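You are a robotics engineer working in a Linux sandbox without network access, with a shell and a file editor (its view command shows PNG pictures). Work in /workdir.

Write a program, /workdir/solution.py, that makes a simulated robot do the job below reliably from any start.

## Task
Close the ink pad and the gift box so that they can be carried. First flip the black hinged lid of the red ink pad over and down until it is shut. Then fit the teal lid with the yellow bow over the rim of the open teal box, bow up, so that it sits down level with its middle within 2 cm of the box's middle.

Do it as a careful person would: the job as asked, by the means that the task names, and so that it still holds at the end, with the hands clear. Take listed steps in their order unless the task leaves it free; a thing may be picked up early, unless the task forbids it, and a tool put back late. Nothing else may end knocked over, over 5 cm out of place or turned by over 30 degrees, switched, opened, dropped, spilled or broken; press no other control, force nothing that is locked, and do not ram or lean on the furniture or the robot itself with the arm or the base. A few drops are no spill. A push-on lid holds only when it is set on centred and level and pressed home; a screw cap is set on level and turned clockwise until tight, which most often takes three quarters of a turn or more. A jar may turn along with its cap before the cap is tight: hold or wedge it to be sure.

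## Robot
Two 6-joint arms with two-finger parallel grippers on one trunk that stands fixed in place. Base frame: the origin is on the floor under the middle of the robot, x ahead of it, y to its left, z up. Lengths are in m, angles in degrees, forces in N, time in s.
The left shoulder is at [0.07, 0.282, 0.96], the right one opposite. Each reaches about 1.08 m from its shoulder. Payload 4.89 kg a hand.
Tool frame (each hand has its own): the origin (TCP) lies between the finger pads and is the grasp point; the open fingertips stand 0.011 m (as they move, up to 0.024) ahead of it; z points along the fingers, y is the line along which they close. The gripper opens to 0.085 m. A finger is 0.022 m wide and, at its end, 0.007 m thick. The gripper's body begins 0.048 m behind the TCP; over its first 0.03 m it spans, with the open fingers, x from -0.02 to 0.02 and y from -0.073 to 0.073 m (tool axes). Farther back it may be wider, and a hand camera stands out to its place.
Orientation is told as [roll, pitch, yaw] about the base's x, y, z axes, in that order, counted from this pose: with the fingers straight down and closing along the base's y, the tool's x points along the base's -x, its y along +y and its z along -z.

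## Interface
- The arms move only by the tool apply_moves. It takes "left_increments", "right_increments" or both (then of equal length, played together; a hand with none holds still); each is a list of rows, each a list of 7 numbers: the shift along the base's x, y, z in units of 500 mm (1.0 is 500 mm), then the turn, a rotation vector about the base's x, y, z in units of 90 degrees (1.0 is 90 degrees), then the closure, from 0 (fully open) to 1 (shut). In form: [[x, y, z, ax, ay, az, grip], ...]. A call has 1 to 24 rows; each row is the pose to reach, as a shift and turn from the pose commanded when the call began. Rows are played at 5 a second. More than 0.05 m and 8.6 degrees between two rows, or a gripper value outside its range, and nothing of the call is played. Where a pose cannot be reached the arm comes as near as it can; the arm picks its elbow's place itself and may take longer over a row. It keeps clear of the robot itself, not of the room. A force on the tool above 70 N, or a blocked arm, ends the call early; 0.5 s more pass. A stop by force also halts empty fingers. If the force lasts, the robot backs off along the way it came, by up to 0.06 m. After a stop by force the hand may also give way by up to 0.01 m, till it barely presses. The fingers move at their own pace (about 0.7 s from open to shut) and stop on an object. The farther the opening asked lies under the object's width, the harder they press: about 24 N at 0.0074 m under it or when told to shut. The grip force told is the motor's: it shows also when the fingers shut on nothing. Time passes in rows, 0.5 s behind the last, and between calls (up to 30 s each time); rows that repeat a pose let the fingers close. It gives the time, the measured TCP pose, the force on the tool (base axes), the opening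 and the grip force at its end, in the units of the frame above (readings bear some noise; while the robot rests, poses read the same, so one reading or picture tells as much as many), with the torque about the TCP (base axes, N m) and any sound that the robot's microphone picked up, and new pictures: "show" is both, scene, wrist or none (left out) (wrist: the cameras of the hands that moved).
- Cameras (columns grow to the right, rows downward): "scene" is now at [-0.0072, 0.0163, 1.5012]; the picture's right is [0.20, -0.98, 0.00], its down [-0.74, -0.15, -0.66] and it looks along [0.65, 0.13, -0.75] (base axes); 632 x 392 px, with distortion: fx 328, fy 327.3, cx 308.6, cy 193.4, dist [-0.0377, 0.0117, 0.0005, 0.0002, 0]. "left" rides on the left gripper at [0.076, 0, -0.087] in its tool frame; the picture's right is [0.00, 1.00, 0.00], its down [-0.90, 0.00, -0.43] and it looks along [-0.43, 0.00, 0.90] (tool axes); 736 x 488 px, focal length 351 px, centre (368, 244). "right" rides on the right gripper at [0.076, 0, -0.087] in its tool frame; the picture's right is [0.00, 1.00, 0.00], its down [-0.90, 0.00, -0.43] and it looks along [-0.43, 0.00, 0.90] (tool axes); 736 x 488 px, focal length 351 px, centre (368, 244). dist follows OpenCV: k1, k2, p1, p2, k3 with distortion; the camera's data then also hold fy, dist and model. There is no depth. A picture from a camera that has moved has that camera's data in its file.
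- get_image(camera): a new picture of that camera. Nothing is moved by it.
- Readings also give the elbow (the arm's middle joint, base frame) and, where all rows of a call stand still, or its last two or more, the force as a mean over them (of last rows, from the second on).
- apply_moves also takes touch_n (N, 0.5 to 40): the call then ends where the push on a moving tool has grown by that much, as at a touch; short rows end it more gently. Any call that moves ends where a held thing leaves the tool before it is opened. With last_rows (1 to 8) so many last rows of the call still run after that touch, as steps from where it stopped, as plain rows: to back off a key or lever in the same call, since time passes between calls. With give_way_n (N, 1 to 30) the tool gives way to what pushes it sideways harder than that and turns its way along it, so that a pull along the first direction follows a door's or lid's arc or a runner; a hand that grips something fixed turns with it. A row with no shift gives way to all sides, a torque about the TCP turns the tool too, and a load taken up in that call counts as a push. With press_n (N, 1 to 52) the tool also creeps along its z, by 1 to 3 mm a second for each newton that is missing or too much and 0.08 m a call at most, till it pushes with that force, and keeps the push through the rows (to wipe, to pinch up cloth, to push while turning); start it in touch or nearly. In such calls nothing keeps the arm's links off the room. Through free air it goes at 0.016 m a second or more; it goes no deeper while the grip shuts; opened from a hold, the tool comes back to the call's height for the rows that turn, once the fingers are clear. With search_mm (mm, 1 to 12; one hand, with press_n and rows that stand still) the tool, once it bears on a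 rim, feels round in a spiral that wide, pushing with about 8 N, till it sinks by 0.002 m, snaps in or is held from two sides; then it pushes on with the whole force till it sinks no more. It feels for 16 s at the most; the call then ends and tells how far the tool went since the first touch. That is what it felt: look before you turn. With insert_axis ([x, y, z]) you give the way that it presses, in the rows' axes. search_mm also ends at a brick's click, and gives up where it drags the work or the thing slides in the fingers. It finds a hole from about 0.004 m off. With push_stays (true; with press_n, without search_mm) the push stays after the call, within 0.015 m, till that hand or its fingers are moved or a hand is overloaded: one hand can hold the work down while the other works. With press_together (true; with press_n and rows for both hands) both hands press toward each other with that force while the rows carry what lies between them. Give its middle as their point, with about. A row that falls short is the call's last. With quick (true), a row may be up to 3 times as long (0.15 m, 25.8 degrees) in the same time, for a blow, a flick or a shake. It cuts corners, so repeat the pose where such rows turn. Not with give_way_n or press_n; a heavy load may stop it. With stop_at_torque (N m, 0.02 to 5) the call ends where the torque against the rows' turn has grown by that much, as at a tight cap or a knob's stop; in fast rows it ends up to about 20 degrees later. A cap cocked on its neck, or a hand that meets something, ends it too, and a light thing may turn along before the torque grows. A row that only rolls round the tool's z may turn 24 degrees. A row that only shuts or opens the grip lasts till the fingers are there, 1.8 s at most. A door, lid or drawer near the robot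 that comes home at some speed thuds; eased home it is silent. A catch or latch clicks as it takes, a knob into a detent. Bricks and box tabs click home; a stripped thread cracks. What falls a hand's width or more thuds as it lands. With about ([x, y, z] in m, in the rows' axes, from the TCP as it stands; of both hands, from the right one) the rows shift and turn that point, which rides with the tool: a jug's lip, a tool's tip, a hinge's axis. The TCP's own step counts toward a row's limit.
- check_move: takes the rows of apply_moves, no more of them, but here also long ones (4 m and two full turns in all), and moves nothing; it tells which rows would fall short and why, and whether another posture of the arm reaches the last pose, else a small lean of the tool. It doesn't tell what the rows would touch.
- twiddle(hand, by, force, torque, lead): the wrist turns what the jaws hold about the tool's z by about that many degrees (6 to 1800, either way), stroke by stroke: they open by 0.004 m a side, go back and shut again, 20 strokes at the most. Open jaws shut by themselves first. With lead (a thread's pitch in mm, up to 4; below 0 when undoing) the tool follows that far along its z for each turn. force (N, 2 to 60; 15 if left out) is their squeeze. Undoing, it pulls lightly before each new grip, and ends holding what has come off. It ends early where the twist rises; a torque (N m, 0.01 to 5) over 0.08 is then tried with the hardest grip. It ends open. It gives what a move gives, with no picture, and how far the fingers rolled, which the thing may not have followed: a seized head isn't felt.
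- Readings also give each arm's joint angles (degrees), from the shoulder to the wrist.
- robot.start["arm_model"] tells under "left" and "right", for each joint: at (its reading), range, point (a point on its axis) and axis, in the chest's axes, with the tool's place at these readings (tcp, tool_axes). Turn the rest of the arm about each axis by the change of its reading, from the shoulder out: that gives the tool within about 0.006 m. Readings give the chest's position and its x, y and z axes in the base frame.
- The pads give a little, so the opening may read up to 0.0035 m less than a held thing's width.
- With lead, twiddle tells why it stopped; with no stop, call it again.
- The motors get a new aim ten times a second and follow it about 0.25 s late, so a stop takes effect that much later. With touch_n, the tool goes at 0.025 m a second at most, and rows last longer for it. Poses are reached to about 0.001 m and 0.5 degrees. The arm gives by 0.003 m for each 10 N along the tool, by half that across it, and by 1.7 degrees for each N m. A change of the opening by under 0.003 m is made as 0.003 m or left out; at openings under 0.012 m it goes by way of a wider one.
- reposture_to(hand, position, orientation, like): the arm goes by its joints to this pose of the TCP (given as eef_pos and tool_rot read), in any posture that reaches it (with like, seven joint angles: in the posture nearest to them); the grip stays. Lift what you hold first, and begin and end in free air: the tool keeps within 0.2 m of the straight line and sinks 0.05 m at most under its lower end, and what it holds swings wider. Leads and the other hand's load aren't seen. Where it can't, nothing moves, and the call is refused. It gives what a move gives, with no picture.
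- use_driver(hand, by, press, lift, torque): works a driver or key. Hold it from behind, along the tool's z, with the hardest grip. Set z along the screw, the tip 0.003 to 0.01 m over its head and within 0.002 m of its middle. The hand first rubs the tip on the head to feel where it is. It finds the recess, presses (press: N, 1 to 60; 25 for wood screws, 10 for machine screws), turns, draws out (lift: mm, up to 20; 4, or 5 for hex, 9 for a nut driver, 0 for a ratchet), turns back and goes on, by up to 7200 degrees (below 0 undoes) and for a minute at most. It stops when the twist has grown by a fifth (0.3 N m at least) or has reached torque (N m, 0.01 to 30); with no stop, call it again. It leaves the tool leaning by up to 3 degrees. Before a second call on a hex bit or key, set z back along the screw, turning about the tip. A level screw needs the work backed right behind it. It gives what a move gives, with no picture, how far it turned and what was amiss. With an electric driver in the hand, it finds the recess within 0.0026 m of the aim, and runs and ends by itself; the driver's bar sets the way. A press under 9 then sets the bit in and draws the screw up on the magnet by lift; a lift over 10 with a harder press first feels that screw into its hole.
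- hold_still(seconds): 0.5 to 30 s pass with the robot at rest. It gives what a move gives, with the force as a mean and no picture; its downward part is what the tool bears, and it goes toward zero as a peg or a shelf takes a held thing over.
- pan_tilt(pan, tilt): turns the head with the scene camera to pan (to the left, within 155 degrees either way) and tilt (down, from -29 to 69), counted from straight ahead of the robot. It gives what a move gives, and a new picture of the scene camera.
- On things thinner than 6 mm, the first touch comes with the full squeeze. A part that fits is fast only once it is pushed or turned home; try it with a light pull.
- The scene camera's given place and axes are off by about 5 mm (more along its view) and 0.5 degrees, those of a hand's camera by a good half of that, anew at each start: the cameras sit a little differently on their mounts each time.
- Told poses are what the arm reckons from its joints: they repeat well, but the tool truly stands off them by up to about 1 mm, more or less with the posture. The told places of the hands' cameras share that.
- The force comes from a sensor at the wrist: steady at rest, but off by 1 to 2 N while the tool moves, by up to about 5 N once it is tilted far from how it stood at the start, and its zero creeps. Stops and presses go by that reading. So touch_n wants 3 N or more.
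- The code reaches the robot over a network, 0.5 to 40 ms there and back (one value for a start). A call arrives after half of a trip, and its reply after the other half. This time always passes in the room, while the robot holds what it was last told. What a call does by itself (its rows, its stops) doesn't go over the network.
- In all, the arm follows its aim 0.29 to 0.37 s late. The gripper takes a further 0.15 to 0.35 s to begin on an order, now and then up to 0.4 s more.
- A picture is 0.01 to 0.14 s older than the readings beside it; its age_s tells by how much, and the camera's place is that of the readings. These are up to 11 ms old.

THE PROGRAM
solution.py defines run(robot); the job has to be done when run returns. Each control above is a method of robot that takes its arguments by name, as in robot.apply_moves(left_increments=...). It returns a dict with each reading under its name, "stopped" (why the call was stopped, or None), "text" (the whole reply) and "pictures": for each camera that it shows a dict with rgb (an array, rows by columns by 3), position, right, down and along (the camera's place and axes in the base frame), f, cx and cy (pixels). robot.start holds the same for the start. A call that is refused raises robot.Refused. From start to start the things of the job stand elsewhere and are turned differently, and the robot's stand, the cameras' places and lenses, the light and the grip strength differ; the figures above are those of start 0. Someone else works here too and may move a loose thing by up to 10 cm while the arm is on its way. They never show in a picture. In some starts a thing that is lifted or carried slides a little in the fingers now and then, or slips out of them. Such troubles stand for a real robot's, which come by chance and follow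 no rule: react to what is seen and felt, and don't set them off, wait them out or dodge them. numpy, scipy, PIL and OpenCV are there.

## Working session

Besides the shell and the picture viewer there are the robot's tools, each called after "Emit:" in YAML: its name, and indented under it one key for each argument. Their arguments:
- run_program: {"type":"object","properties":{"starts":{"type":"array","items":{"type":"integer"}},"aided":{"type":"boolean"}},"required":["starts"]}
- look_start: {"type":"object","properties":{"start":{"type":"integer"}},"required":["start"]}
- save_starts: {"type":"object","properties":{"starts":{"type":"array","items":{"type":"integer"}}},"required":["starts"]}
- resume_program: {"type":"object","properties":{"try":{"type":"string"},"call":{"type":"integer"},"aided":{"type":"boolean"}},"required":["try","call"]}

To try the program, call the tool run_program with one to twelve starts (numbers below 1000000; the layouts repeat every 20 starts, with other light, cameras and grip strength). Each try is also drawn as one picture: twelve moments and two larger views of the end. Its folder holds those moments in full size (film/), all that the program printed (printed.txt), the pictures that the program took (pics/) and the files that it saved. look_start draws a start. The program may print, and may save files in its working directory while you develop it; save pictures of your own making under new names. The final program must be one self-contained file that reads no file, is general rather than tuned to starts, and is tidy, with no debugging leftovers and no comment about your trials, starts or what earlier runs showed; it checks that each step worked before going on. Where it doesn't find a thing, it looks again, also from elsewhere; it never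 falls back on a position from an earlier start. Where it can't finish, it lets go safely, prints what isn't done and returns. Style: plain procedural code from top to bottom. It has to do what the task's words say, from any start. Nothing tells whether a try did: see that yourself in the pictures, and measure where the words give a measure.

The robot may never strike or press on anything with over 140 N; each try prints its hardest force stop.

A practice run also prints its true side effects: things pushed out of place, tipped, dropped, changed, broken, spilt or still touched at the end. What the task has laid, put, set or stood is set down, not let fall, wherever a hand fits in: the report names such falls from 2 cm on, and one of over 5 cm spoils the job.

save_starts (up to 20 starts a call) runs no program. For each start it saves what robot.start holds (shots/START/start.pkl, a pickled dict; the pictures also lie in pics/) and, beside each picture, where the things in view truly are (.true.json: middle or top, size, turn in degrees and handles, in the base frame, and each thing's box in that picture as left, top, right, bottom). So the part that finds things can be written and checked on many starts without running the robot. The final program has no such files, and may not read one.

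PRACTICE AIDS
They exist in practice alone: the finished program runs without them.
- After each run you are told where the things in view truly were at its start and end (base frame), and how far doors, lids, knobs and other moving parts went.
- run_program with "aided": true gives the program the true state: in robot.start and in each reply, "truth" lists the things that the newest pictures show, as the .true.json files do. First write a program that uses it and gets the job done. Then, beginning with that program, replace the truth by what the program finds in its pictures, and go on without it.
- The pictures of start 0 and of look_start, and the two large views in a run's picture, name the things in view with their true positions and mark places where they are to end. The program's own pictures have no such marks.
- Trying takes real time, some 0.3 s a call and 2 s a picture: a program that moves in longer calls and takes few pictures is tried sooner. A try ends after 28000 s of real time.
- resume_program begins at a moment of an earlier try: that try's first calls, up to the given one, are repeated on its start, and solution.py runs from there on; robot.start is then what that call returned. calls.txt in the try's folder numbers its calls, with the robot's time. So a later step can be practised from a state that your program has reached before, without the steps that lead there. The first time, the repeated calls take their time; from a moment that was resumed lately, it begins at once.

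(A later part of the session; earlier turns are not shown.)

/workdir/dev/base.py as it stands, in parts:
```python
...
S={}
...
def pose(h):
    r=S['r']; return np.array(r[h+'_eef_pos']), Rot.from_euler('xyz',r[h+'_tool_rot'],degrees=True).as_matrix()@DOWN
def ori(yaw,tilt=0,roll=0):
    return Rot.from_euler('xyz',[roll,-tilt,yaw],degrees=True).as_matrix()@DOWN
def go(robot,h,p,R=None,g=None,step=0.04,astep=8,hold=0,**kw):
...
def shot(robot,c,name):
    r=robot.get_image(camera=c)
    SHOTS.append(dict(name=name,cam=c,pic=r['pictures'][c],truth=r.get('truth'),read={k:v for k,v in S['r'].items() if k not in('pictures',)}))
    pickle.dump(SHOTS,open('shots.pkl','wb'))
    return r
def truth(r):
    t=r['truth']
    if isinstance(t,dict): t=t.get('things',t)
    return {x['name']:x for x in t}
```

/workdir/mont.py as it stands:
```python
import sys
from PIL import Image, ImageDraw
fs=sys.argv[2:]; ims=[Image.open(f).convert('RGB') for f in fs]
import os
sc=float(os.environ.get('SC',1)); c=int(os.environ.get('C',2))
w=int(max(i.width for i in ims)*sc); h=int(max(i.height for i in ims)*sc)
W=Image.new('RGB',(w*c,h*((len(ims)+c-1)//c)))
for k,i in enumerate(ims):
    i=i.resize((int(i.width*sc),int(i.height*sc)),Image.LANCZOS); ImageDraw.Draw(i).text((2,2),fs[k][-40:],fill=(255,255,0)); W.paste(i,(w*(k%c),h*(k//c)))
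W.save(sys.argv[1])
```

View /tmp/a.png

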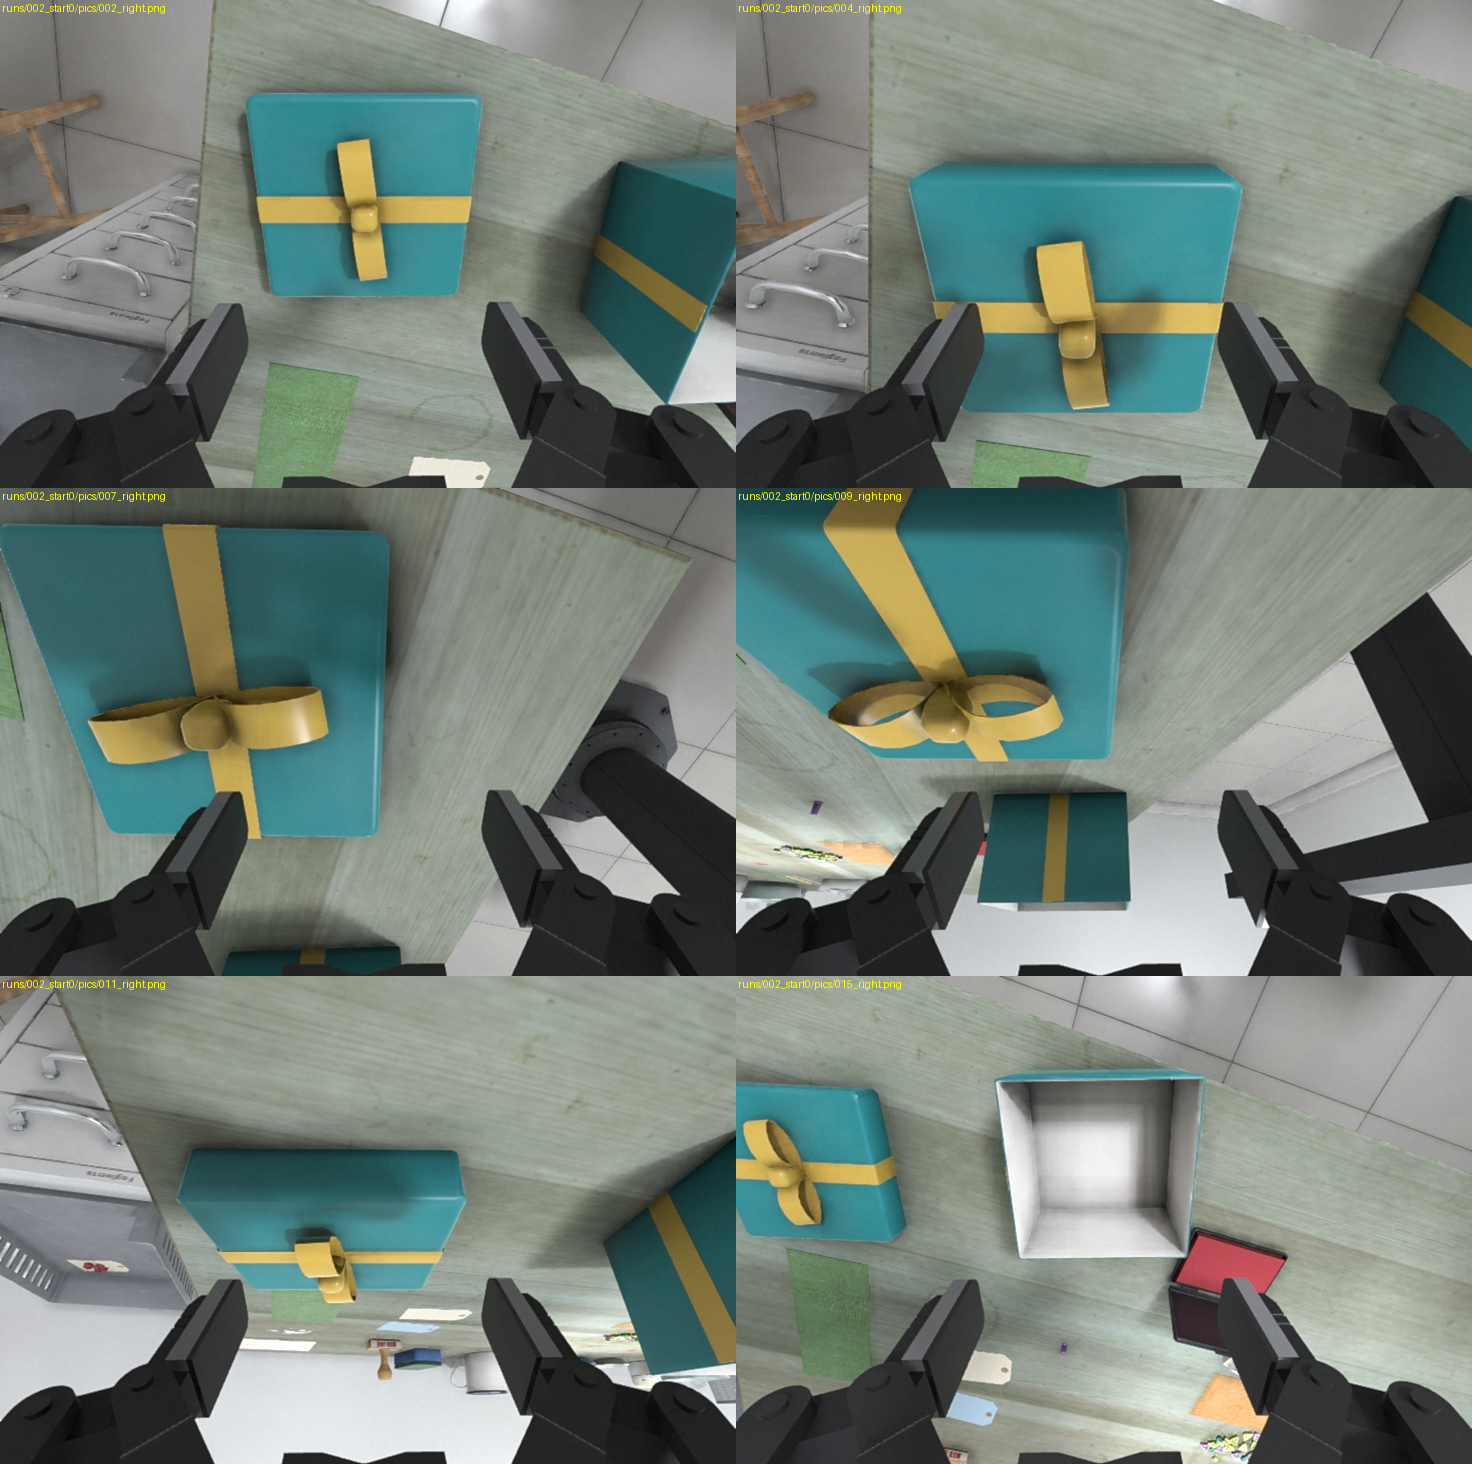

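View /tmp/b.png

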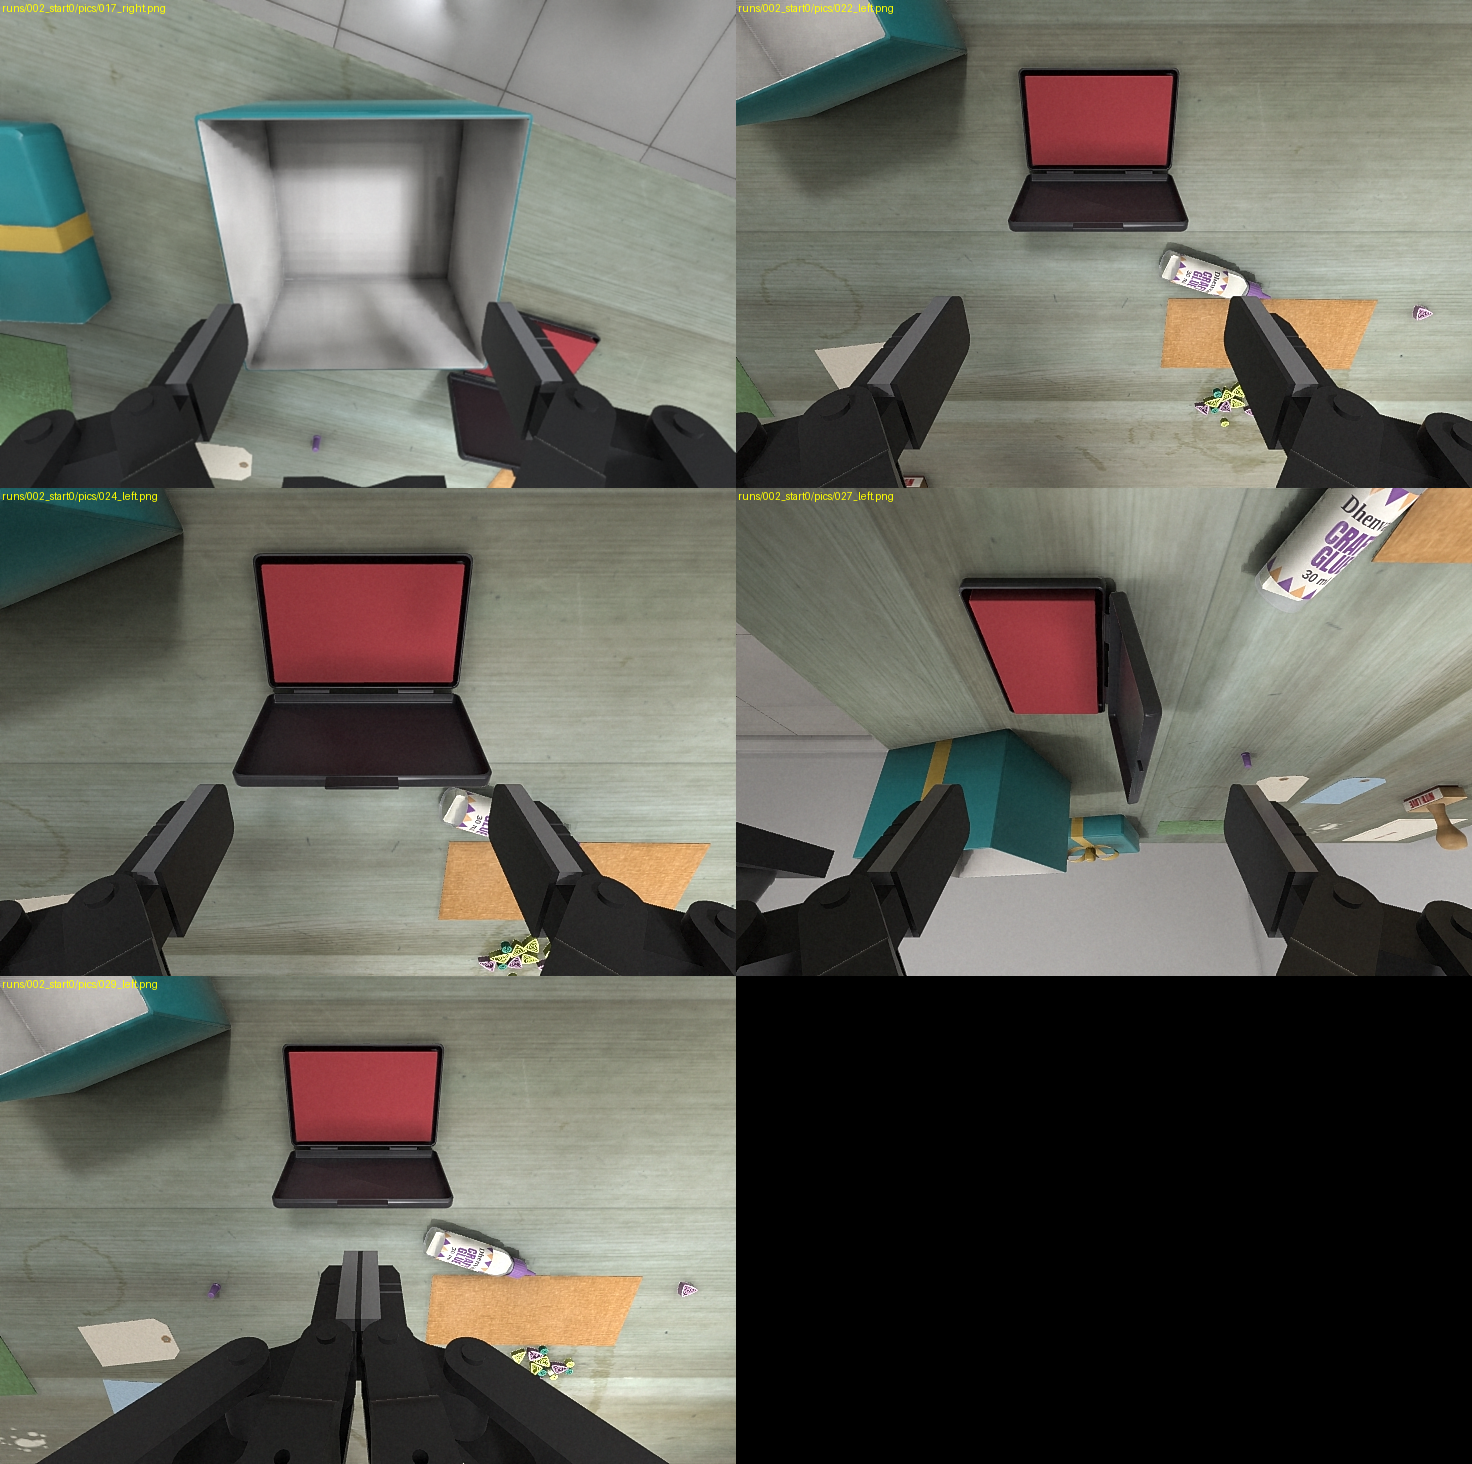

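```bash
cd /workdir && cat dev/base.py > solution.py; cat >> solution.py <<'E'
def tr(robot,c,name):
    T=truth(shot(robot,c,name))
    print('   ',name,[(n,T[n]['centre'],T[n].get('yaw'),T[n].get('tilt'),T[n].get('now'),T[n].get('foot_top_z')) for n in ['ink pad','ink pad lid','box lid','gift box'] if n in T])
    return T
def run(robot):
    S['r']=robot.start
    T=truth(robot.start)
    H=np.array(T['ink pad lid']['pivot'])
    go(robot,'left',[H[0]+0.04,H[1],0.92],ori(0),g=1); T=tr(robot,'left','pad top')
    H=np.array(T['ink pad lid']['pivot'])
    go(robot,'left',[H[0]+0.04,H[1],H[2]+0.058+0.024],ori(0)); tr(robot,'left','behind')
    for a in [95,80,65,50,35,22,14]:
        r=0.06
        e=H+np.array([-r*np.cos(np.radians(a)),0,r*np.sin(np.radians(a))])
        go(robot,'left',e+[0.011,0,0.024],ori(0),step=0.006); tr(robot,'left','arc%d'%a)
    p,_=pose('left')
    go(robot,'left',p-[0,0,0.02],ori(0),step=0.002,touch_n=6); tr(robot,'left','press')
    go(robot,'left',p+[0.04,0,0.1],ori(0)); tr(robot,'left','after')
    go(robot,'left',[0.6,0.35,1.0],ori(0),g=0)
    T=tr(robot,'scene','scene')
    B=np.array(T['gift box']['centre']); yb=(T['gift box']['yaw']+45)%90-45
    go(robot,'right',[B[0],B[1],1.0],ori(yb)); tr(robot,'right','box top')
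    go(robot,'right',[B[0]+0.02,B[1],0.92],ori(yb)); tr(robot,'right','box near')
    for z in [0.93,0.87,0.86,0.85]:
        L=np.array(T['box lid']['centre']); y=(T['box lid']['yaw']+90)%180-90
        go(robot,'right',[L[0],L[1],z],ori(y),hold=2); T.update(tr(robot,'right','lid'))
    go(robot,'right',[L[0],L[1],0.85],ori(y),g=0.55,hold=3)
    go(robot,'right',[L[0],L[1],0.80],ori(y),step=0.003,touch_n=4); tr(robot,'right','touch')
    p,_=pose('right')
    go(robot,'right',p+[0,0,0.005],ori(y))
    go(robot,'right',p+[0,0,0.005],ori(y),g=1,hold=3); tr(robot,'right','grip')
    go(robot,'right',p+[0,0,0.03],ori(y),step=0.01); tr(robot,'right','lift')
    go(robot,'right',p+[0,0,0.13],ori(y),step=0.02); tr(robot,'right','lift2')
    go(robot,'right',[B[0],B[1],p[2]+0.13],ori(yb),step=0.02,astep=5); T=tr(robot,'right','over')
    d=np.array(T['gift box']['centre'])-T['box lid']['centre']; d[2]=-0.02
    p,_=pose('right')
    go(robot,'right',p+d,ori(yb),step=0.01); T=tr(robot,'right','hover')
    go(robot,'right',p+d-[0,0,0.045],ori(yb),step=0.002,touch_n=4); T=tr(robot,'right','down')
    p,_=pose('right')
    go(robot,'right',p,ori(yb),g=0.5,hold=3); T=tr(robot,'right','open')
    go(robot,'right',p+[0,0,0.1],ori(yb),g=0.5); T=tr(robot,'right','up')
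E
```

```text
(no output)
```

Emit:
run_program:
  starts: [0,1]
  aided: true

```text
start 0: the program ran to its end; ended at 48 s after 56 calls; force stops 0; side effects: none; picture: runs/003_start0/film.png
truly, at the start (base frame, m): ink pad lid middle [0.848, 0.19, 0.803], turned to 100.3 degrees (shut 0.0, open 180.0); box lid middle [0.746, -0.231, 0.786], turned 16.0 degrees; gift box middle [0.714, 0.018, 0.808], turned -162.0 degrees; ink pad middle [0.802, 0.19, 0.766], turned -90.0 degrees; craft glue bottle middle [0.928, 0.285, 0.772], turned -20.0 degrees; craft glue nozzle middle [0.943, 0.328, 0.772], turned -20.0 degrees; gift envelope middle [1.0, 0.35, 0.76], turned -91.0 degrees; orange envelope end middle [0.999, 0.276, 0.761], turned to -0.6 degrees (shut 0.0, open 70.0); quilled triangle middle [0.971, 0.493, 0.762], turned -90.0 degrees
truly, at the end (base frame, m): ink pad lid middle [0.8, 0.19, 0.773], turned to -0.0 degrees (shut 0.0, open 180.0); box lid middle [0.714, 0.017, 0.883], turned 12.0 degrees; gift box middle [0.714, 0.018, 0.808], turned -161.0 degrees; ink pad middle [0.802, 0.19, 0.766], turned -90.0 degrees; craft glue tip cap middle [0.97, 0.05, 0.767], turned -90.0 degrees; craft glue bottle middle [0.928, 0.285, 0.772], turned -20.0 degrees; craft glue nozzle middle [0.943, 0.328, 0.772], turned -20.0 degrees; gift tag middle [1.04, -0.05, 0.76], turned -82.0 degrees; green envelope end middle [0.946, -0.229, 0.76], turned to 0.1 degrees (shut 0.0, open 70.0)
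truly, parts that move: ink pad lid turns from 0 (shut) to 180 (open) degrees: 100.3 at the start, -0 to 100.3 on the way, -0 at the end; orange envelope end turns from 0 (shut) to 70 (open) degrees: -0.6 at the start, -0.6 to -0.6 on the way, -0.6 at the end; orange envelope flap turns from 0 (shut) to 178 (open) degrees: -0 at the start, -0 to -0 on the way, -0 at the end; orange envelope end turns from 0 (shut) to 70 (open) degrees: -0.6 at the start, -0.6 to -0.6 on the way, -0.6 at the end; orange envelope end turns from 0 (shut) to 70 (open) degrees: 0.1 at the start, 0.1 to 0.1 on the way, 0.1 at the end; green envelope end turns from 0 (shut) to 70 (open) degrees: 0.1 at the start, 0.1 to 0.1 on the way, 0.1 at the end; green envelope end turns from 0 (shut) to 70 (open) degrees: 0.1 at the start, 0.1 to 0.1 on the way, 0.1 at the end; green envelope end turns from 0 (shut) to 70 (open) degrees: -0.6 at the start, -0.6 to -0.6 on the way, -0.6 at the end
.0, 0, None, [0.76, 0.772]), ('ink pad lid', [0.8, 0.19, 0.773], None, None, -0.0, None), ('box lid', [0.746, -0.232, 0.912], 10.0, 0, None, [0.885, 0.938]), ('gift box', [0.714, 0.018, 0.808], -162.0, 0, None, [0.76, 0.857])]
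right t 41.6 want [0.714  0.018  0.9421] at [0.7145, 0.0174, 0.9414] [0.4, 0.1, 18.1] F [0.3, 0.5, -0.3] T [-0.06, 0.02, 0.0] w 0.0181 24.3 stop None
    over [('ink pad', [0.802, 0.19, 0.766], -90.0, 0, None, [0.76, 0.772]), ('ink pad lid', [0.8, 0.19, 0.773], None, None, -0.0, None), ('box lid', [0.714, 0.018, 0.91], 12.0, 1, None, [0.883, 0.938]), ('gift box', [0.714, 0.018, 0.808], -162.0, 0, None, [0.76, 0.857])]
right t 42.9 want [0.7145 0.0174 0.9214] at [0.7145, 0.0177, 0.9214] [-0.2, -0.3, 18.1] F [0.0, 0.6, 0.5] T [-0.09, 0.0, 0.01] w 0.0181 23.5 stop None
    hover [('ink pad', [0.802, 0.19, 0.766], -90.0, 0, None, [0.76, 0.772]), ('ink pad lid', [0.8, 0.19, 0.773], None, None, -0.0, None), ('box lid', [0.714, 0.018, 0.891], 12.0, 1, None, [0.863, 0.918]), ('gift box', [0.714, 0.018, 0.808], -162.0, 0, None, [0.76, 0.857])]
right t 44.9 want [0.7145 0.0174 0.8764] at [0.7149, 0.0178, 0.914] [-0.5, -0.2, 18.1] F [-0.4, 0.5, 2.5] T [-0.06, -0.13, 0.03] w 0.0181 24.0 stop stopped in row 7 (right hand): the force on the tool changed by as much as was asked; the commanded pose now lies on the row's line, as far along as the tool got
    down [('ink pad', [0.802, 0.19, 0.766], -90.0, 0, None, [0.76, 0.772]), ('ink pad lid', [0.8, 0.19, 0.773], None, None, -0.0, None), ('box lid', [0.714, 0.017, 0.883], 12.0, 0, None, [0.857, 0.909]), ('gift box', [0.714, 0.018, 0.808], -161.0, 0, None, [0.76, 0.857])]
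right t 46.4 want [0.7149 0.0178 0.914 ] at [0.7148, 0.0179, 0.9138] [0.1, 0.3, 18.1] F [0.6, 1.0, 0.5] T [-0.14, 0.06, 0.0] w 0.0428 0.0 stop None
    open [('ink pad', [0.802, 0.19, 0.766], -90.0, 0, None, [0.76, 0.772]), ('ink pad lid', [0.8, 0.19, 0.773], None, None, -0.0, None), ('box lid', [0.714, 0.017, 0.883], 12.0, 0, None, [0.857, 0.909]), ('gift box', [0.714, 0.018, 0.808], -161.0, 0, None, [0.76, 0.857])]
right t 47.7 want [0.7149 0.0178 1.014 ] at [0.7149, 0.0178, 1.0137] [0.1, -0.1, 17.7] F [0.2, 0.3, 0.7] T [-0.05, 0.01, -0.01] w 0.0428 0.0 stop None
    up [('ink pad', [0.802, 0.19, 0.766], -90.0, 0, None, [0.76, 0.772]), ('ink pad lid', [0.8, 0.19, 0.773], None, None, -0.0, None), ('box lid', [0.714, 0.017, 0.883], 12.0, 0, None, [0.857, 0.909]), ('gift box', [0.714, 0.018, 0.808], -161.0, 0, None, [0.76, 0.857])]

start 1: the program ran to its end; ended at 49 s after 56 calls; force stops 0; side effects: none; picture: runs/003_start1/film.png
truly, at the start (base frame, m): ink pad lid middle [0.848, 0.14, 0.803], turned to 100.3 degrees (shut 0.0, open 180.0); box lid middle [0.731, -0.306, 0.786], turned -79.0 degrees; gift box middle [0.736, -0.099, 0.808], turned -10.0 degrees; ink pad middle [0.802, 0.14, 0.766], turned -90.0 degrees; craft glue bottle middle [0.928, 0.235, 0.772], turned -20.0 degrees; craft glue nozzle middle [0.943, 0.278, 0.772], turned -20.0 degrees
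truly, at the end (base frame, m): ink pad lid middle [0.8, 0.14, 0.773], turned to -0.0 degrees (shut 0.0, open 180.0); box lid middle [0.736, -0.099, 0.883], turned -17.0 degrees; gift box middle [0.736, -0.099, 0.808], turned -10.0 degrees; ink pad middle [0.802, 0.14, 0.766], turned -90.0 degrees; craft glue tip cap middle [0.97, 0.0, 0.767], turned -90.0 degrees; green envelope end middle [0.946, -0.279, 0.76], turned to 0.1 degrees (shut 0.0, open 70.0); gift tag middle [1.04, -0.1, 0.76], turned -82.0 degrees; craft glue bottle middle [0.928, 0.235, 0.772], turned -20.0 degrees; craft glue nozzle middle [0.943, 0.278, 0.772], turned -20.0 degrees; gift envelope middle [1.02, -0.275, 0.76], turned 3.0 degrees; quilled triangle middle [0.971, 0.443, 0.762], turned -90.0 degrees
truly, parts that move: ink pad lid turns from 0 (shut) to 180 (open) degrees: 100.3 at the start, -0 to 100.3 on the way, -0 at the end; orange envelope end turns from 0 (shut) to 70 (open) degrees: -0.6 at the start, -0.6 to -0.6 on the way, -0.6 at the end; orange envelope flap turns from 0 (shut) to 178 (open) degrees: -0 at the start, -0 to -0 on the way, -0 at the end; orange envelope end turns from 0 (shut) to 70 (open) degrees: -0.6 at the start, -0.6 to -0.6 on the way, -0.6 at the end; orange envelope end turns from 0 (shut) to 70 (open) degrees: 0.1 at the start, 0.1 to 0.1 on the way, 0.1 at the end; green envelope end turns from 0 (shut) to 70 (open) degrees: 0.1 at the start, 0.1 to 0.1 on the way, 0.1 at the end; green envelope end turns from 0 (shut) to 70 (open) degrees: 0.1 at the start, 0.1 to 0.1 on the way, 0.1 at the end; green envelope end turns from 0 (shut) to 70 (open) degrees: -0.6 at the start, -0.6 to -0.6 on the way, -0.6 at the end
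ink pad lid', [0.8, 0.14, 0.773], None, None, -0.0, None), ('box lid', [0.731, -0.307, 0.912], -87.0, 0, None, [0.885, 0.938]), ('gift box', [0.736, -0.099, 0.808], -10.0, 0, None, [0.76, 0.857])]
right t 42.9 want [ 0.736  -0.099   0.9414] at [0.7358, -0.0988, 0.9414] [0.1, 0.2, -10.3] F [-0.4, 0.5, -0.1] T [-0.06, -0.09, 0.01] w 0.018 24.4 stop None
    over [('ink pad', [0.802, 0.14, 0.766], -90.0, 0, None, [0.76, 0.772]), ('ink pad lid', [0.8, 0.14, 0.773], None, None, -0.0, None), ('box lid', [0.737, -0.099, 0.912], -18.0, 0, None, [0.885, 0.938]), ('gift box', [0.736, -0.099, 0.808], -10.0, 0, None, [0.76, 0.857])]
right t 44.2 want [ 0.7348 -0.0988  0.9214] at [0.7352, -0.099, 0.9212] [0.0, -0.1, -9.7] F [0.0, 0.3, -0.2] T [-0.04, 0.01, 0.02] w 0.018 24.6 stop None
    hover [('ink pad', [0.802, 0.14, 0.766], -90.0, 0, None, [0.76, 0.772]), ('ink pad lid', [0.8, 0.14, 0.773], None, None, -0.0, None), ('box lid', [0.736, -0.099, 0.891], -17.0, 0, None, [0.865, 0.918]), ('gift box', [0.736, -0.099, 0.808], -10.0, 0, None, [0.76, 0.857])]
right t 46.2 want [ 0.7348 -0.0988  0.8764] at [0.7348, -0.099, 0.913] [0.0, 0.0, -9.7] F [-0.4, 0.1, 0.8] T [0.03, -0.06, 0.04] w 0.018 24.4 stop stopped in row 7 (right hand): the force on the tool changed by as much as was asked; the commanded pose now lies on the row's line, as far along as the tool got
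    down [('ink pad', [0.802, 0.14, 0.766], -90.0, 0, None, [0.76, 0.772]), ('ink pad lid', [0.8, 0.14, 0.773], None, None, -0.0, None), ('box lid', [0.736, -0.099, 0.883], -17.0, 0, None, [0.857, 0.909]), ('gift box', [0.736, -0.099, 0.808], -10.0, 0, None, [0.76, 0.857])]
right t 47.7 want [ 0.7348 -0.099   0.913 ] at [0.7348, -0.099, 0.913] [0.0, 0.0, -10.2] F [-0.4, 0.5, 0.5] T [-0.07, -0.05, 0.02] w 0.0428 0.2 stop None
    open [('ink pad', [0.802, 0.14, 0.766], -90.0, 0, None, [0.76, 0.772]), ('ink pad lid', [0.8, 0.14, 0.773], None, None, -0.0, None), ('box lid', [0.736, -0.099, 0.883], -17.0, 0, None, [0.857, 0.909]), ('gift box', [0.736, -0.099, 0.808], -10.0, 0, None, [0.76, 0.857])]
right t 49.0 want [ 0.7348 -0.099   1.013 ] at [0.735, -0.0991, 1.0126] [0.0, 0.0, -10.2] F [-0.2, 0.0, -0.3] T [0.02, -0.03, 0.02] w 0.0428 0.1 stop None
    up [('ink pad', [0.802, 0.14, 0.766], -90.0, 0, None, [0.76, 0.772]), ('ink pad lid', [0.8, 0.14, 0.773], None, None, -0.0, None), ('box lid', [0.736, -0.099, 0.883], -17.0, 0, None, [0.857, 0.909]), ('gift box', [0.736, -0.099, 0.808], -10.0, 0, None, [0.76, 0.857])]
```

```bash
cd /workdir && sed -e "s/('ink pad', \[0.802, 0.19, 0.766\], -90.0, 0, None, \[0.76, 0.772\]), //" -e "s/, ('gift box.*//" -e 's/None, //g' runs/003_start0/printed.txt | cut -c1-190 | head -50; ls runs/003_start0/pics/*.png | xargs -n1 basename | tr '\n' ' '
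```

```text
left t 2.3 want [0.877 0.19  0.92 ] at [0.8768, 0.1902, 0.9202] [0.2, 0.2, 0.0] F [-0.1, 0.0, -0.1] T [-0.01, -0.02, 0.01] w 0.0 12.8 stop None
    pad top [('ink pad lid', [0.848, 0.19, 0.803], 100.3, None), ('box lid', [0.746, -0.231, 0.786], 16.0, 0, [0.76, 0.812])
left t 3.4 want [0.877 0.19  0.85 ] at [0.877, 0.1903, 0.8508] [-0.2, -0.4, 0.1] F [-0.9, -0.1, 0.7] T [0.02, -0.12, 0.02] w 0.0 12.7 stop None
    behind [('ink pad lid', [0.848, 0.19, 0.803], 100.3, None), ('box lid', [0.746, -0.231, 0.786], 16.0, 0, [0.76, 0.812])
left t 4.8 want [0.8532 0.19   0.8518] at [0.853, 0.1894, 0.8507] [0.1, 0.2, 0.1] F [-0.2, 0.2, -0.8] T [-0.02, -0.04, 0.0] w 0.0 13.0 stop None
    arc95 [('ink pad lid', [0.841, 0.19, 0.805], 88.1, None), ('box lid', [0.746, -0.231, 0.786], 16.0, 0, [0.76, 0.812])
left t 6.1 want [0.8376 0.19   0.8511] at [0.8378, 0.1905, 0.8513] [0.1, 0.2, 0.1] F [-0.8, 0.2, -0.4] T [-0.01, -0.08, 0.01] w 0.0 13.1 stop None
    arc80 [('ink pad lid', [0.831, 0.19, 0.805], 73.6, None), ('box lid', [0.746, -0.231, 0.786], 16.0, 0, [0.76, 0.812])
left t 7.3 want [0.8226 0.19   0.8464] at [0.8228, 0.1897, 0.8463] [-0.2, -0.3, -0.4] F [0.0, 0.1, -0.2] T [0.01, 0.0, 0.04] w 0.0 13.0 stop None
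    arc65 [('ink pad lid', [0.822, 0.19, 0.802], 58.7, None), ('box lid', [0.746, -0.231, 0.786], 16.0, 0, [0.76, 0.812])
left t 8.6 want [0.8094 0.19   0.838 ] at [0.8093, 0.1898, 0.8385] [-0.2, -0.2, 0.2] F [0.4, -0.1, 0.0] T [0.02, 0.03, 0.03] w 0.0 13.1 stop None
    arc50 [('ink pad lid', [0.814, 0.19, 0.797], 43.8, None), ('box lid', [0.746, -0.231, 0.786], 16.0, 0, [0.76, 0.812])
left t 9.9 want [0.7989 0.19   0.8264] at [0.7991, 0.1906, 0.8263] [0.2, 0.4, 0.1] F [-0.3, 0.4, 0.3] T [-0.05, -0.04, 0.01] w 0.0 13.5 stop None
    arc35 [('ink pad lid', [0.805, 0.19, 0.788], 23.9, None), ('box lid', [0.746, -0.231, 0.786], 16.0, 0, [0.76, 0.812])
left t 11.1 want [0.7924 0.19   0.8145] at [0.7921, 0.1892, 0.8145] [0.3, 0.0, -0.4] F [-0.2, -0.3, -0.1] T [0.03, -0.03, 0.03] w 0.0 13.3 stop None
    arc22 [('ink pad lid', [0.8, 0.19, 0.773], -0.0, None), ('box lid', [0.746, -0.231, 0.786], 16.0, 0, [0.76, 0.812])
left t 12.2 want [0.7898 0.19   0.8065] at [0.7895, 0.1908, 0.8064] [-0.2, -0.1, 0.2] F [-0.3, -0.3, 0.3] T [0.05, -0.05, 0.02] w 0.0 13.5 stop None
    arc14 [('ink pad lid', [0.8, 0.19, 0.773], -0.0, None), ('box lid', [0.746, -0.231, 0.786], 16.0, 0, [0.76, 0.812])
left t 14.2 want [0.7895 0.1908 0.7864] at [0.7897, 0.1906, 0.7992] [-0.2, -0.1, 0.1] F [0.0, -0.2, 1.5] T [0.03, -0.02, 0.02] w 0.0 14.1 stop stopped in row 8 (left hand): the force on the 
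    press [('ink pad lid', [0.8, 0.19, 0.773], -0.0, None), ('box lid', [0.746, -0.231, 0.786], 16.0, 0, [0.76, 0.812])
left t 15.5 want [0.8295 0.1908 0.9064] at [0.8298, 0.1908, 0.9059] [-0.2, -0.1, 0.1] F [-0.5, 0.1, -0.4] T [-0.03, -0.05, 0.02] w 0.0 12.8 stop None
    after [('ink pad lid', [0.8, 0.19, 0.773], -0.0, None), ('box lid', [0.746, -0.231, 0.786], 16.0, 0, [0.76, 0.812])
left t 17.8 want [0.6  0.35 1.  ] at [0.5995, 0.3503, 0.9999] [0.2, -0.2, 0.2] F [0.2, 0.0, -0.3] T [-0.01, 0.02, 0.03] w 0.0848 0.1 stop None
    scene [('ink pad lid', [0.8, 0.19, 0.773], -0.0, None), ('box lid', [0.746, -0.231, 0.786], 16.0, 0, [0.76, 0.812])
right t 20.1 want [0.714 0.018 1.   ] at [0.714, 0.0182, 0.9994] [-0.2, 0.4, 17.9] F [0.3, 0.4, 0.7] T [-0.05, 0.03, 0.01] w 0.0853 0.1 stop None
    box top [('ink pad lid', [0.8, 0.19, 0.773], -0.0, None), ('box lid', [0.746, -0.231, 0.786], 16.0, 0, [0.76, 0.812])
right t 21.3 want [0.734 0.018 0.92 ] at [0.7337, 0.0182, 0.9209] [0.3, -0.5, 18.4] F [-0.5, 0.6, 0.9] T [-0.09, -0.08, 0.02] w 0.0853 0.1 stop None
    box near [('ink pad lid', [0.8, 0.19, 0.773], -0.0, None), ('box lid', [0.746, -0.231, 0.786], 16.0, 0, [0.76, 0.812])
right t 23.8 want [ 0.746 -0.231  0.93 ] at [0.7461, -0.2316, 0.9298] [-0.1, 0.2, 15.5] F [-0.3, 0.9, 0.9] T [-0.14, -0.03, 0.01] w 0.0853 0.1 stop None
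    lid [('ink pad lid', [0.8, 0.19, 0.773], -0.0, None), ('box lid', [0.746, -0.231, 0.786], 16.0, 0, [0.76, 0.812])
right t 25.3 want [ 0.746 -0.231  0.87 ] at [0.7459, -0.2316, 0.8698] [-0.1, -0.2, 16.2] F [0.3, 1.0, 1.2] T [-0.14, 0.04, 0.01] w 0.0853 0.0 stop None
    lid [('ink pad lid', [0.8, 0.19, 0.773], -0.0, None), ('box lid', [0.746, -0.231, 0.786], 16.0, 0, [0.76, 0.812])
right t 26.6 want [ 0.746 -0.231  0.86 ] at [0.7458, -0.2301, 0.86] [-0.1, -0.2, 16.2] F [0.0, 0.7, 0.9] T [-0.09, -0.02, 0.01] w 0.0853 0.1 stop None
    lid [('ink pad lid', [0.8, 0.19, 0.773], -0.0, None), ('box lid', [0.746, -0.231, 0.786], 16.0, 0, [0.76, 0.812])
right t 27.9 want [ 0.746 -0.231  0.85 ] at [0.7461, -0.2313, 0.8502] [0.3, 0.2, 15.6] F [0.0, 0.7, 0.9] T [-0.11, -0.03, 0.02] w 0.0853 0.0 stop None
    lid [('ink pad lid', [0.8, 0.19, 0.773], -0.0, None), ('box lid', [0.746, -0.231, 0.786], 16.0, 0, [0.76, 0.812])
right t 29.3 want [ 0.746 -0.231  0.85 ] at [0.746, -0.2313, 0.8503] [-0.2, 0.3, 16.2] F [-0.1, 0.4, 0.6] T [-0.06, -0.03, 0.02] w 0.038 0.1 stop None
right t 32.9 want [ 0.746 -0.231  0.8  ] at [0.7462, -0.2313, 0.8121] [0.2, -0.2, 16.2] F [0.2, 1.0, 2.3] T [-0.14, 0.1, 0.0] w 0.038 0.1 stop stopped in row 15 (right hand): the force on th
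    touch [('ink pad lid', [0.8, 0.19, 0.773], -0.0, None), ('box lid', [0.746, -0.231, 0.786], 16.0, 0, [0.76, 0.812])
right t 33.8 want [ 0.7462 -0.2313  0.8171] at [0.7463, -0.231, 0.8172] [-0.3, -0.2, 15.7] F [-0.4, 0.7, 0.6] T [-0.09, -0.06, 0.0] w 0.038 0.0 stop None
right t 35.2 want [ 0.7462 -0.2313  0.8171] at [0.7463, -0.231, 0.8174] [0.2, 0.4, 16.2] F [-0.4, 1.2, 0.5] T [-0.2, -0.08, 0.02] w 0.0181 23.7 stop None
    grip [('ink pad lid', [0.8, 0.19, 0.773], -0.0, None), ('box lid', [0.746, -0.231, 0.786], 11.0, 0, [0.76, 0.813])
right t 36.5 want [ 0.7462 -0.2313  0.8421] at [0.7459, -0.2311, 0.8415] [0.2, -0.1, 16.2] F [0.1, 0.5, -0.2] T [-0.06, 0.02, -0.01] w 0.0181 24.5 stop None
    lift [('ink pad lid', [0.8, 0.19, 0.773], -0.0, None), ('box lid', [0.746, -0.231, 0.811], 11.0, 1, [0.783, 0.838])
right t 38.4 want [ 0.7462 -0.2313  0.9421] at [0.7458, -0.2318, 0.9425] [-0.3, 0.0, 15.7] F [-0.1, 0.7, -0.1] T [-0.09, -0.01, 0.0] w 0.0181 24.2 stop None
    lift2 [('ink pad lid', [0.8, 0.19, 0.773], -0.0, None), ('box lid', [0.746, -0.232, 0.912], 10.0, 0, [0.885, 0.938])
right t 41.6 want [0.714  0.018  0.9421] at [0.7145, 0.0174, 0.9414] [0.4, 0.1, 18.1] F [0.3, 0.5, -0.3] T [-0.06, 0.02, 0.0] w 0.0181 24.3 stop None
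    over [('ink pad lid', [0.8, 0.19, 0.773], -0.0, None), ('box lid', [0.714, 0.018, 0.91], 12.0, 1, [0.883, 0.938])
right t 42.9 want [0.7145 0.0174 0.9214] at [0.7145, 0.0177, 0.9214] [-0.2, -0.3, 18.1] F [0.0, 0.6, 0.5] T [-0.09, 0.0, 0.01] w 0.0181 23.5 stop None
    hover [('ink pad lid', [0.8, 0.19, 0.773], -0.0, None), ('box lid', [0.714, 0.018, 0.891], 12.0, 1, [0.863, 0.918])
000_left.png 000_right.png 000_scene.png 002_left.png 004_left.png 006_left.png 009_left.png 011_left.png 013_left.png 015_left.png 018_left.png 020_left.png 022_left.png 024_left.png 027_scene.png 029_right.png 031_right.png 034_right.png 036_right.png 038_right.png 040_right.png 044_right.png 048_right.png 050_right.png 052_right.png 055_right.png 057_right.png 059_right.png 061_right.png 064_right.png 
```

```bash
cd /workdir && P=runs/003_start0/pics; SC=0.8 python3 mont.py /tmp/a.png $P/004_left.png $P/024_left.png $P/044_right.png $P/048_right.png $P/057_right.png $P/064_right.png
```

```text
(no output)
```

View /tmp/a.png

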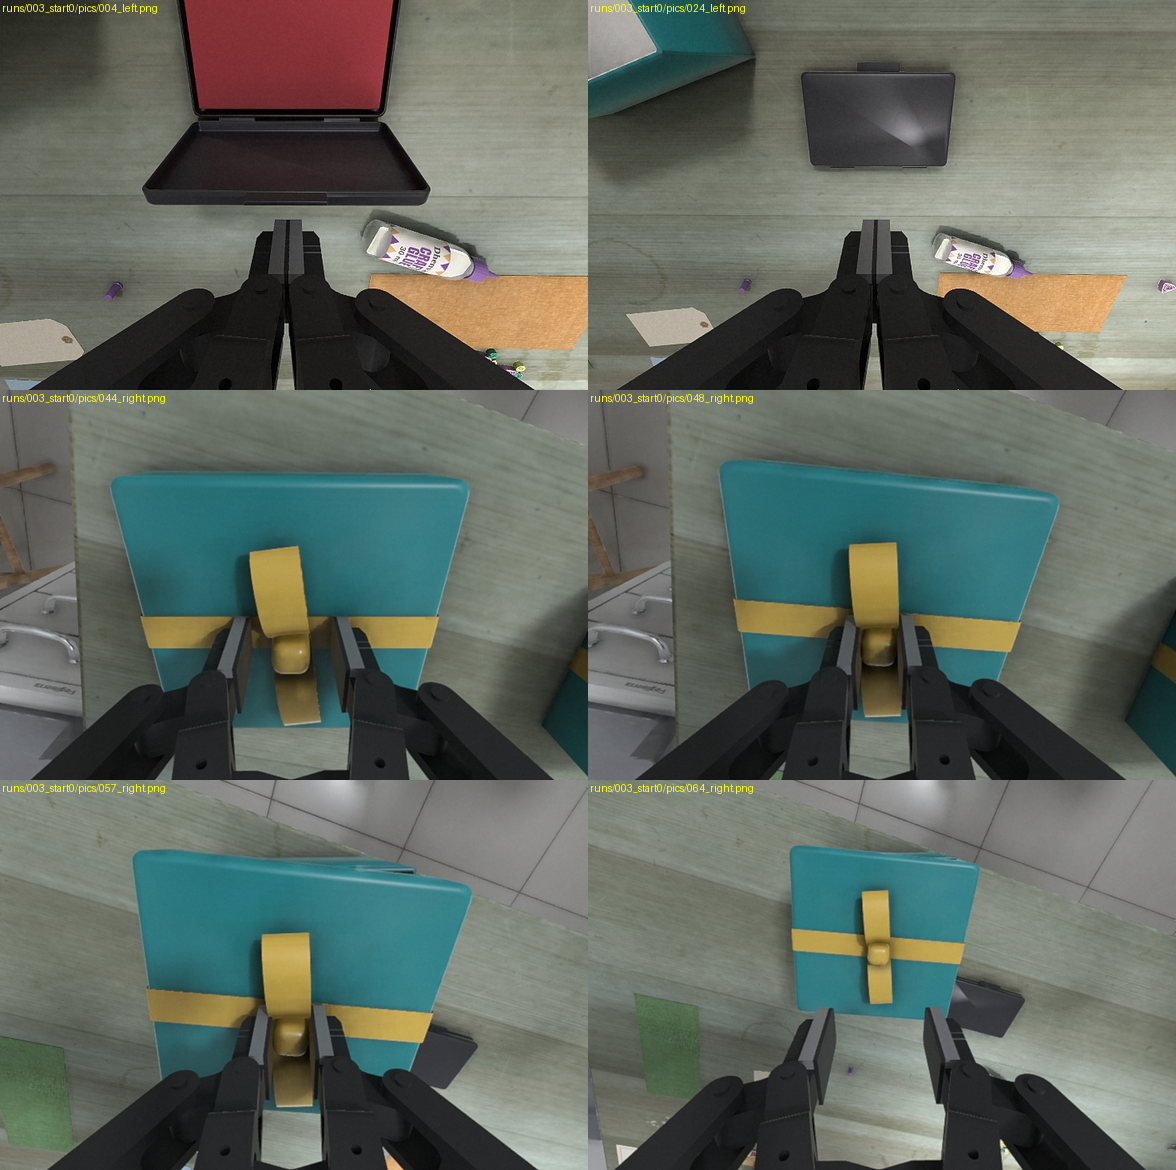

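```bash
cd /workdir && cat >> dev/base.py <<'E'
def tr(robot,c,name,names=('box lid','gift box')):
    T=truth(shot(robot,c,name))
    print('   ',name,[(n,T[n]['centre'],T[n].get('yaw'),T[n].get('tilt'),T[n].get('now')) for n in names if n in T])
    return T
E
cat dev/base.py > solution.py; cat >> solution.py <<'E'
def run(robot):
    S['r']=robot.start
    T=truth(robot.start)
    B=np.array(T['gift box']['centre']); yb=(T['gift box']['yaw']+45)%90-45
    go(robot,'left',[0.55,0.4,1.05],ori(0))
    go(robot,'right',[B[0],B[1],1.0],ori(yb)); tr(robot,'right','box top')
    go(robot,'right',[B[0]+0.02,B[1],0.92],ori(yb)); tr(robot,'right','box near')
    for z in [0.93,0.87,0.86,0.85]:
        L=np.array(T['box lid']['centre']); y=(T['box lid']['yaw']+90)%180-90+8
        go(robot,'right',[L[0],L[1],z],ori(y),hold=2); T.update(tr(robot,'right','lid'))
    go(robot,'right',[L[0],L[1],0.85],ori(y),g=0.55,hold=3)
    go(robot,'right',[L[0],L[1],0.80],ori(y),step=0.003,touch_n=4); tr(robot,'right','touch')
    p,_=pose('right')
    go(robot,'right',p+[0,0,0.004],ori(y))
    go(robot,'right',p+[0,0,0.004],ori(y),g=1,hold=3); tr(robot,'right','grip')
    go(robot,'right',p+[0,0,0.13],ori(y),step=0.02); T.update(tr(robot,'right','lift2'))
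    B=np.array(T['gift box']['centre'])
    go(robot,'right',[B[0],B[1],p[2]+0.13],ori(yb+8),step=0.02,astep=5); T.update(tr(robot,'right','over'))
    yy=yb+8
    for off in [(0,0,0),(2,0,0),(-2,0,0),(0,2,0),(0,-2,0),(3,0,0),(-3,0,0),(0,3,0),(0,-3,0),(0,4.5,0),(0,0,2),(0,0,-2),(0,0,0)]:
        print('OFF',off)
        d=np.array(T['gift box']['centre'])-T['box lid']['centre']
        yy+=(T['gift box']['yaw']-T['box lid']['yaw']+45)%90-45+off[2]
        p,_=pose('right'); q=p+d+Rot.from_euler('z',yb,degrees=True).apply([off[0]/1000,off[1]/1000,0]); q[2]=0.92
        go(robot,'right',q,ori(yy),step=0.01); T.update(tr(robot,'right','hover'))
        r=go(robot,'right',q-[0,0,0.04],ori(yy),step=0.002,touch_n=4); T.update(tr(robot,'right','down'))
        print({k:v for k,v in r.items() if 'sound' in k or 'hear' in k})
        go(robot,'right',q,ori(yy),step=0.005); T.update(tr(robot,'right','up'))
    r=go(robot,'right',q-[0,0,0.045],ori(yy),step=0.002,touch_n=15); T.update(tr(robot,'right','down')); print(r['text'])
    p,_=pose('right')
    go(robot,'right',p,ori(yy),g=0.5,hold=3); T=tr(robot,'right','open')
    go(robot,'right',p+[0,0,0.1],ori(yy),g=0.5); T=tr(robot,'right','up')
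E
```

```text
(no output)
```

Emit:
run_program:
  starts: [1]
  aided: true

```text
start 1: the program ran to its end; ended at 94 s after 107 calls; force stops 0; side effects: none; picture: runs/004_start1/film.png
truly, at the start (base frame, m): ink pad lid middle [0.848, 0.14, 0.803], turned to 100.3 degrees (shut 0.0, open 180.0); box lid middle [0.731, -0.306, 0.786], turned -79.0 degrees; gift box middle [0.736, -0.099, 0.808], turned -10.0 degrees; ink pad middle [0.802, 0.14, 0.766], turned -90.0 degrees; craft glue bottle middle [0.928, 0.235, 0.772], turned -20.0 degrees; craft glue nozzle middle [0.943, 0.278, 0.772], turned -20.0 degrees
truly, at the end (base frame, m): ink pad lid middle [0.848, 0.14, 0.803], turned to 100.3 degrees (shut 0.0, open 180.0); box lid middle [0.736, -0.099, 0.857], turned -9.0 degrees; gift box middle [0.736, -0.098, 0.808], turned -9.0 degrees; ink pad middle [0.802, 0.14, 0.766], turned -90.0 degrees; green envelope end middle [0.946, -0.279, 0.76], turned to 0.1 degrees (shut 0.0, open 70.0); gift tag middle [1.04, -0.1, 0.76], turned -82.0 degrees; gift envelope middle [1.02, -0.275, 0.76], turned 3.0 degrees; craft glue bottle middle [0.928, 0.235, 0.772], turned -20.0 degrees; gift tag middle [1.125, -0.105, 0.76], turned -95.0 degrees
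truly, parts that move: ink pad lid turns from 0 (shut) to 180 (open) degrees: 100.3 at the start, 100.3 to 100.3 on the way, 100.3 at the end; green envelope end turns from 0 (shut) to 70 (open) degrees: 0.1 at the start, 0.1 to 0.1 on the way, 0.1 at the end; green envelope end turns from 0 (shut) to 70 (open) degrees: 0.1 at the start, 0.1 to 0.1 on the way, 0.1 at the end; green envelope end turns from 0 (shut) to 70 (open) degrees: -0.6 at the start, -0.6 to -0.6 on the way, -0.6 at the end; orange envelope flap turns from 0 (shut) to 178 (open) degrees: -0 at the start, -0 to -0 on the way, -0 at the end; orange envelope end turns from 0 (shut) to 70 (open) degrees: -0.6 at the start, -0.6 to -0.6 on the way, -0.6 at the end
4, -0.08, 0.03] w 0.018 25.0 stop stopped in row 21 (right hand): the force on the tool changed by as much as was asked; the commanded pose now lies on the row's line, as far along as the tool got
    down [('box lid', [0.737, -0.099, 0.857], -9.0, 0, None), ('gift box', [0.736, -0.099, 0.808], -9.0, 0, None)]
{}
right t 84.9 want [ 0.7363 -0.0988  0.92  ] at [0.7359, -0.0984, 0.9195] [-0.2, -0.1, -1.9] F [0.0, -0.2, -0.4] T [0.03, 0.0, 0.01] w 0.018 24.8 stop None
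    up [('box lid', [0.736, -0.098, 0.89], -9.0, 0, None), ('gift box', [0.736, -0.099, 0.808], -9.0, 0, None)]
right t 90.3 want [ 0.7363 -0.0988  0.875 ] at [0.7363, -0.0991, 0.8856] [-0.2, 0.0, -1.9] F [-0.6, 0.6, 2.8] T [-0.01, -0.1, 0.0] w 0.018 24.7 stop stopped in row 23 (right hand): the force on the tool changed by as much as was asked; the commanded pose now lies on the row's line, as far along as the tool got
    down [('box lid', [0.736, -0.099, 0.856], -9.0, 0, None), ('gift box', [0.736, -0.098, 0.808], -9.0, 0, None)]
time: 90.3
left_eef_pos: [0.5493, 0.4, 1.0502]
left_tool_rot: [0.0, 0.0, 0.0]
left_force: [-0.1, -0.8, -0.4]
left_ft_torque: [0.11, -0.01, 0.0]
left_grip_width: 0.0853
left_grip_force: 0.0
left_joint angles: [-13.5, -1.3, 0.0, 105.0, 103.8, 90.0, -13.5]
left_elbow: [0.0521, 0.4108, 1.3849]
right_eef_pos: [0.7363, -0.0991, 0.8856]
right_tool_rot: [-0.2, 0.0, -1.9]
right_force: [-0.6, 0.6, 2.8]
right_ft_torque: [-0.01, -0.1, 0.0]
right_grip_width: 0.018
right_grip_force: 24.7
right_joint angles: [15.1, 40.6, 0.0, 72.7, 113.3, 90.2, 17.0]
right_elbow: [0.3249, -0.3411, 1.2831]
right joints allow a turn about the tool's z of: [150.0, -190.0]
chest position: [-0.0001, 0.0001, 0.9599]
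chest axes: [[1.0, 0.0, 0.0001], [0.0, 1.0, 0.0], [-0.0001, 0.0, 1.0]]
head pan, tilt: [-16.1, 35.5]
stopped in row 23 (right hand): the force on the tool changed by as much as was asked; the commanded pose now lies on the row's line, as far along as the tool got
right t 92.2 want [ 0.7363 -0.0991  0.8856] at [0.7365, -0.0994, 0.8842] [0.4, 0.3, -1.9] F [-0.6, 0.5, -0.1] T [-0.05, -0.07, 0.01] w 0.0428 0.1 stop None
    open [('box lid', [0.736, -0.099, 0.857], -9.0, 0, None), ('gift box', [0.736, -0.098, 0.808], -9.0, 0, None)]
right t 93.5 want [ 0.7363 -0.0991  0.9856] at [0.7362, -0.0988, 0.9854] [0.2, -0.1, -2.3] F [-0.6, -0.2, 0.4] T [0.05, -0.07, 0.0] w 0.0428 0.1 stop None
    up [('box lid', [0.736, -0.099, 0.857], -9.0, 0, None), ('gift box', [0.736, -0.098, 0.808], -9.0, 0, None)]
```

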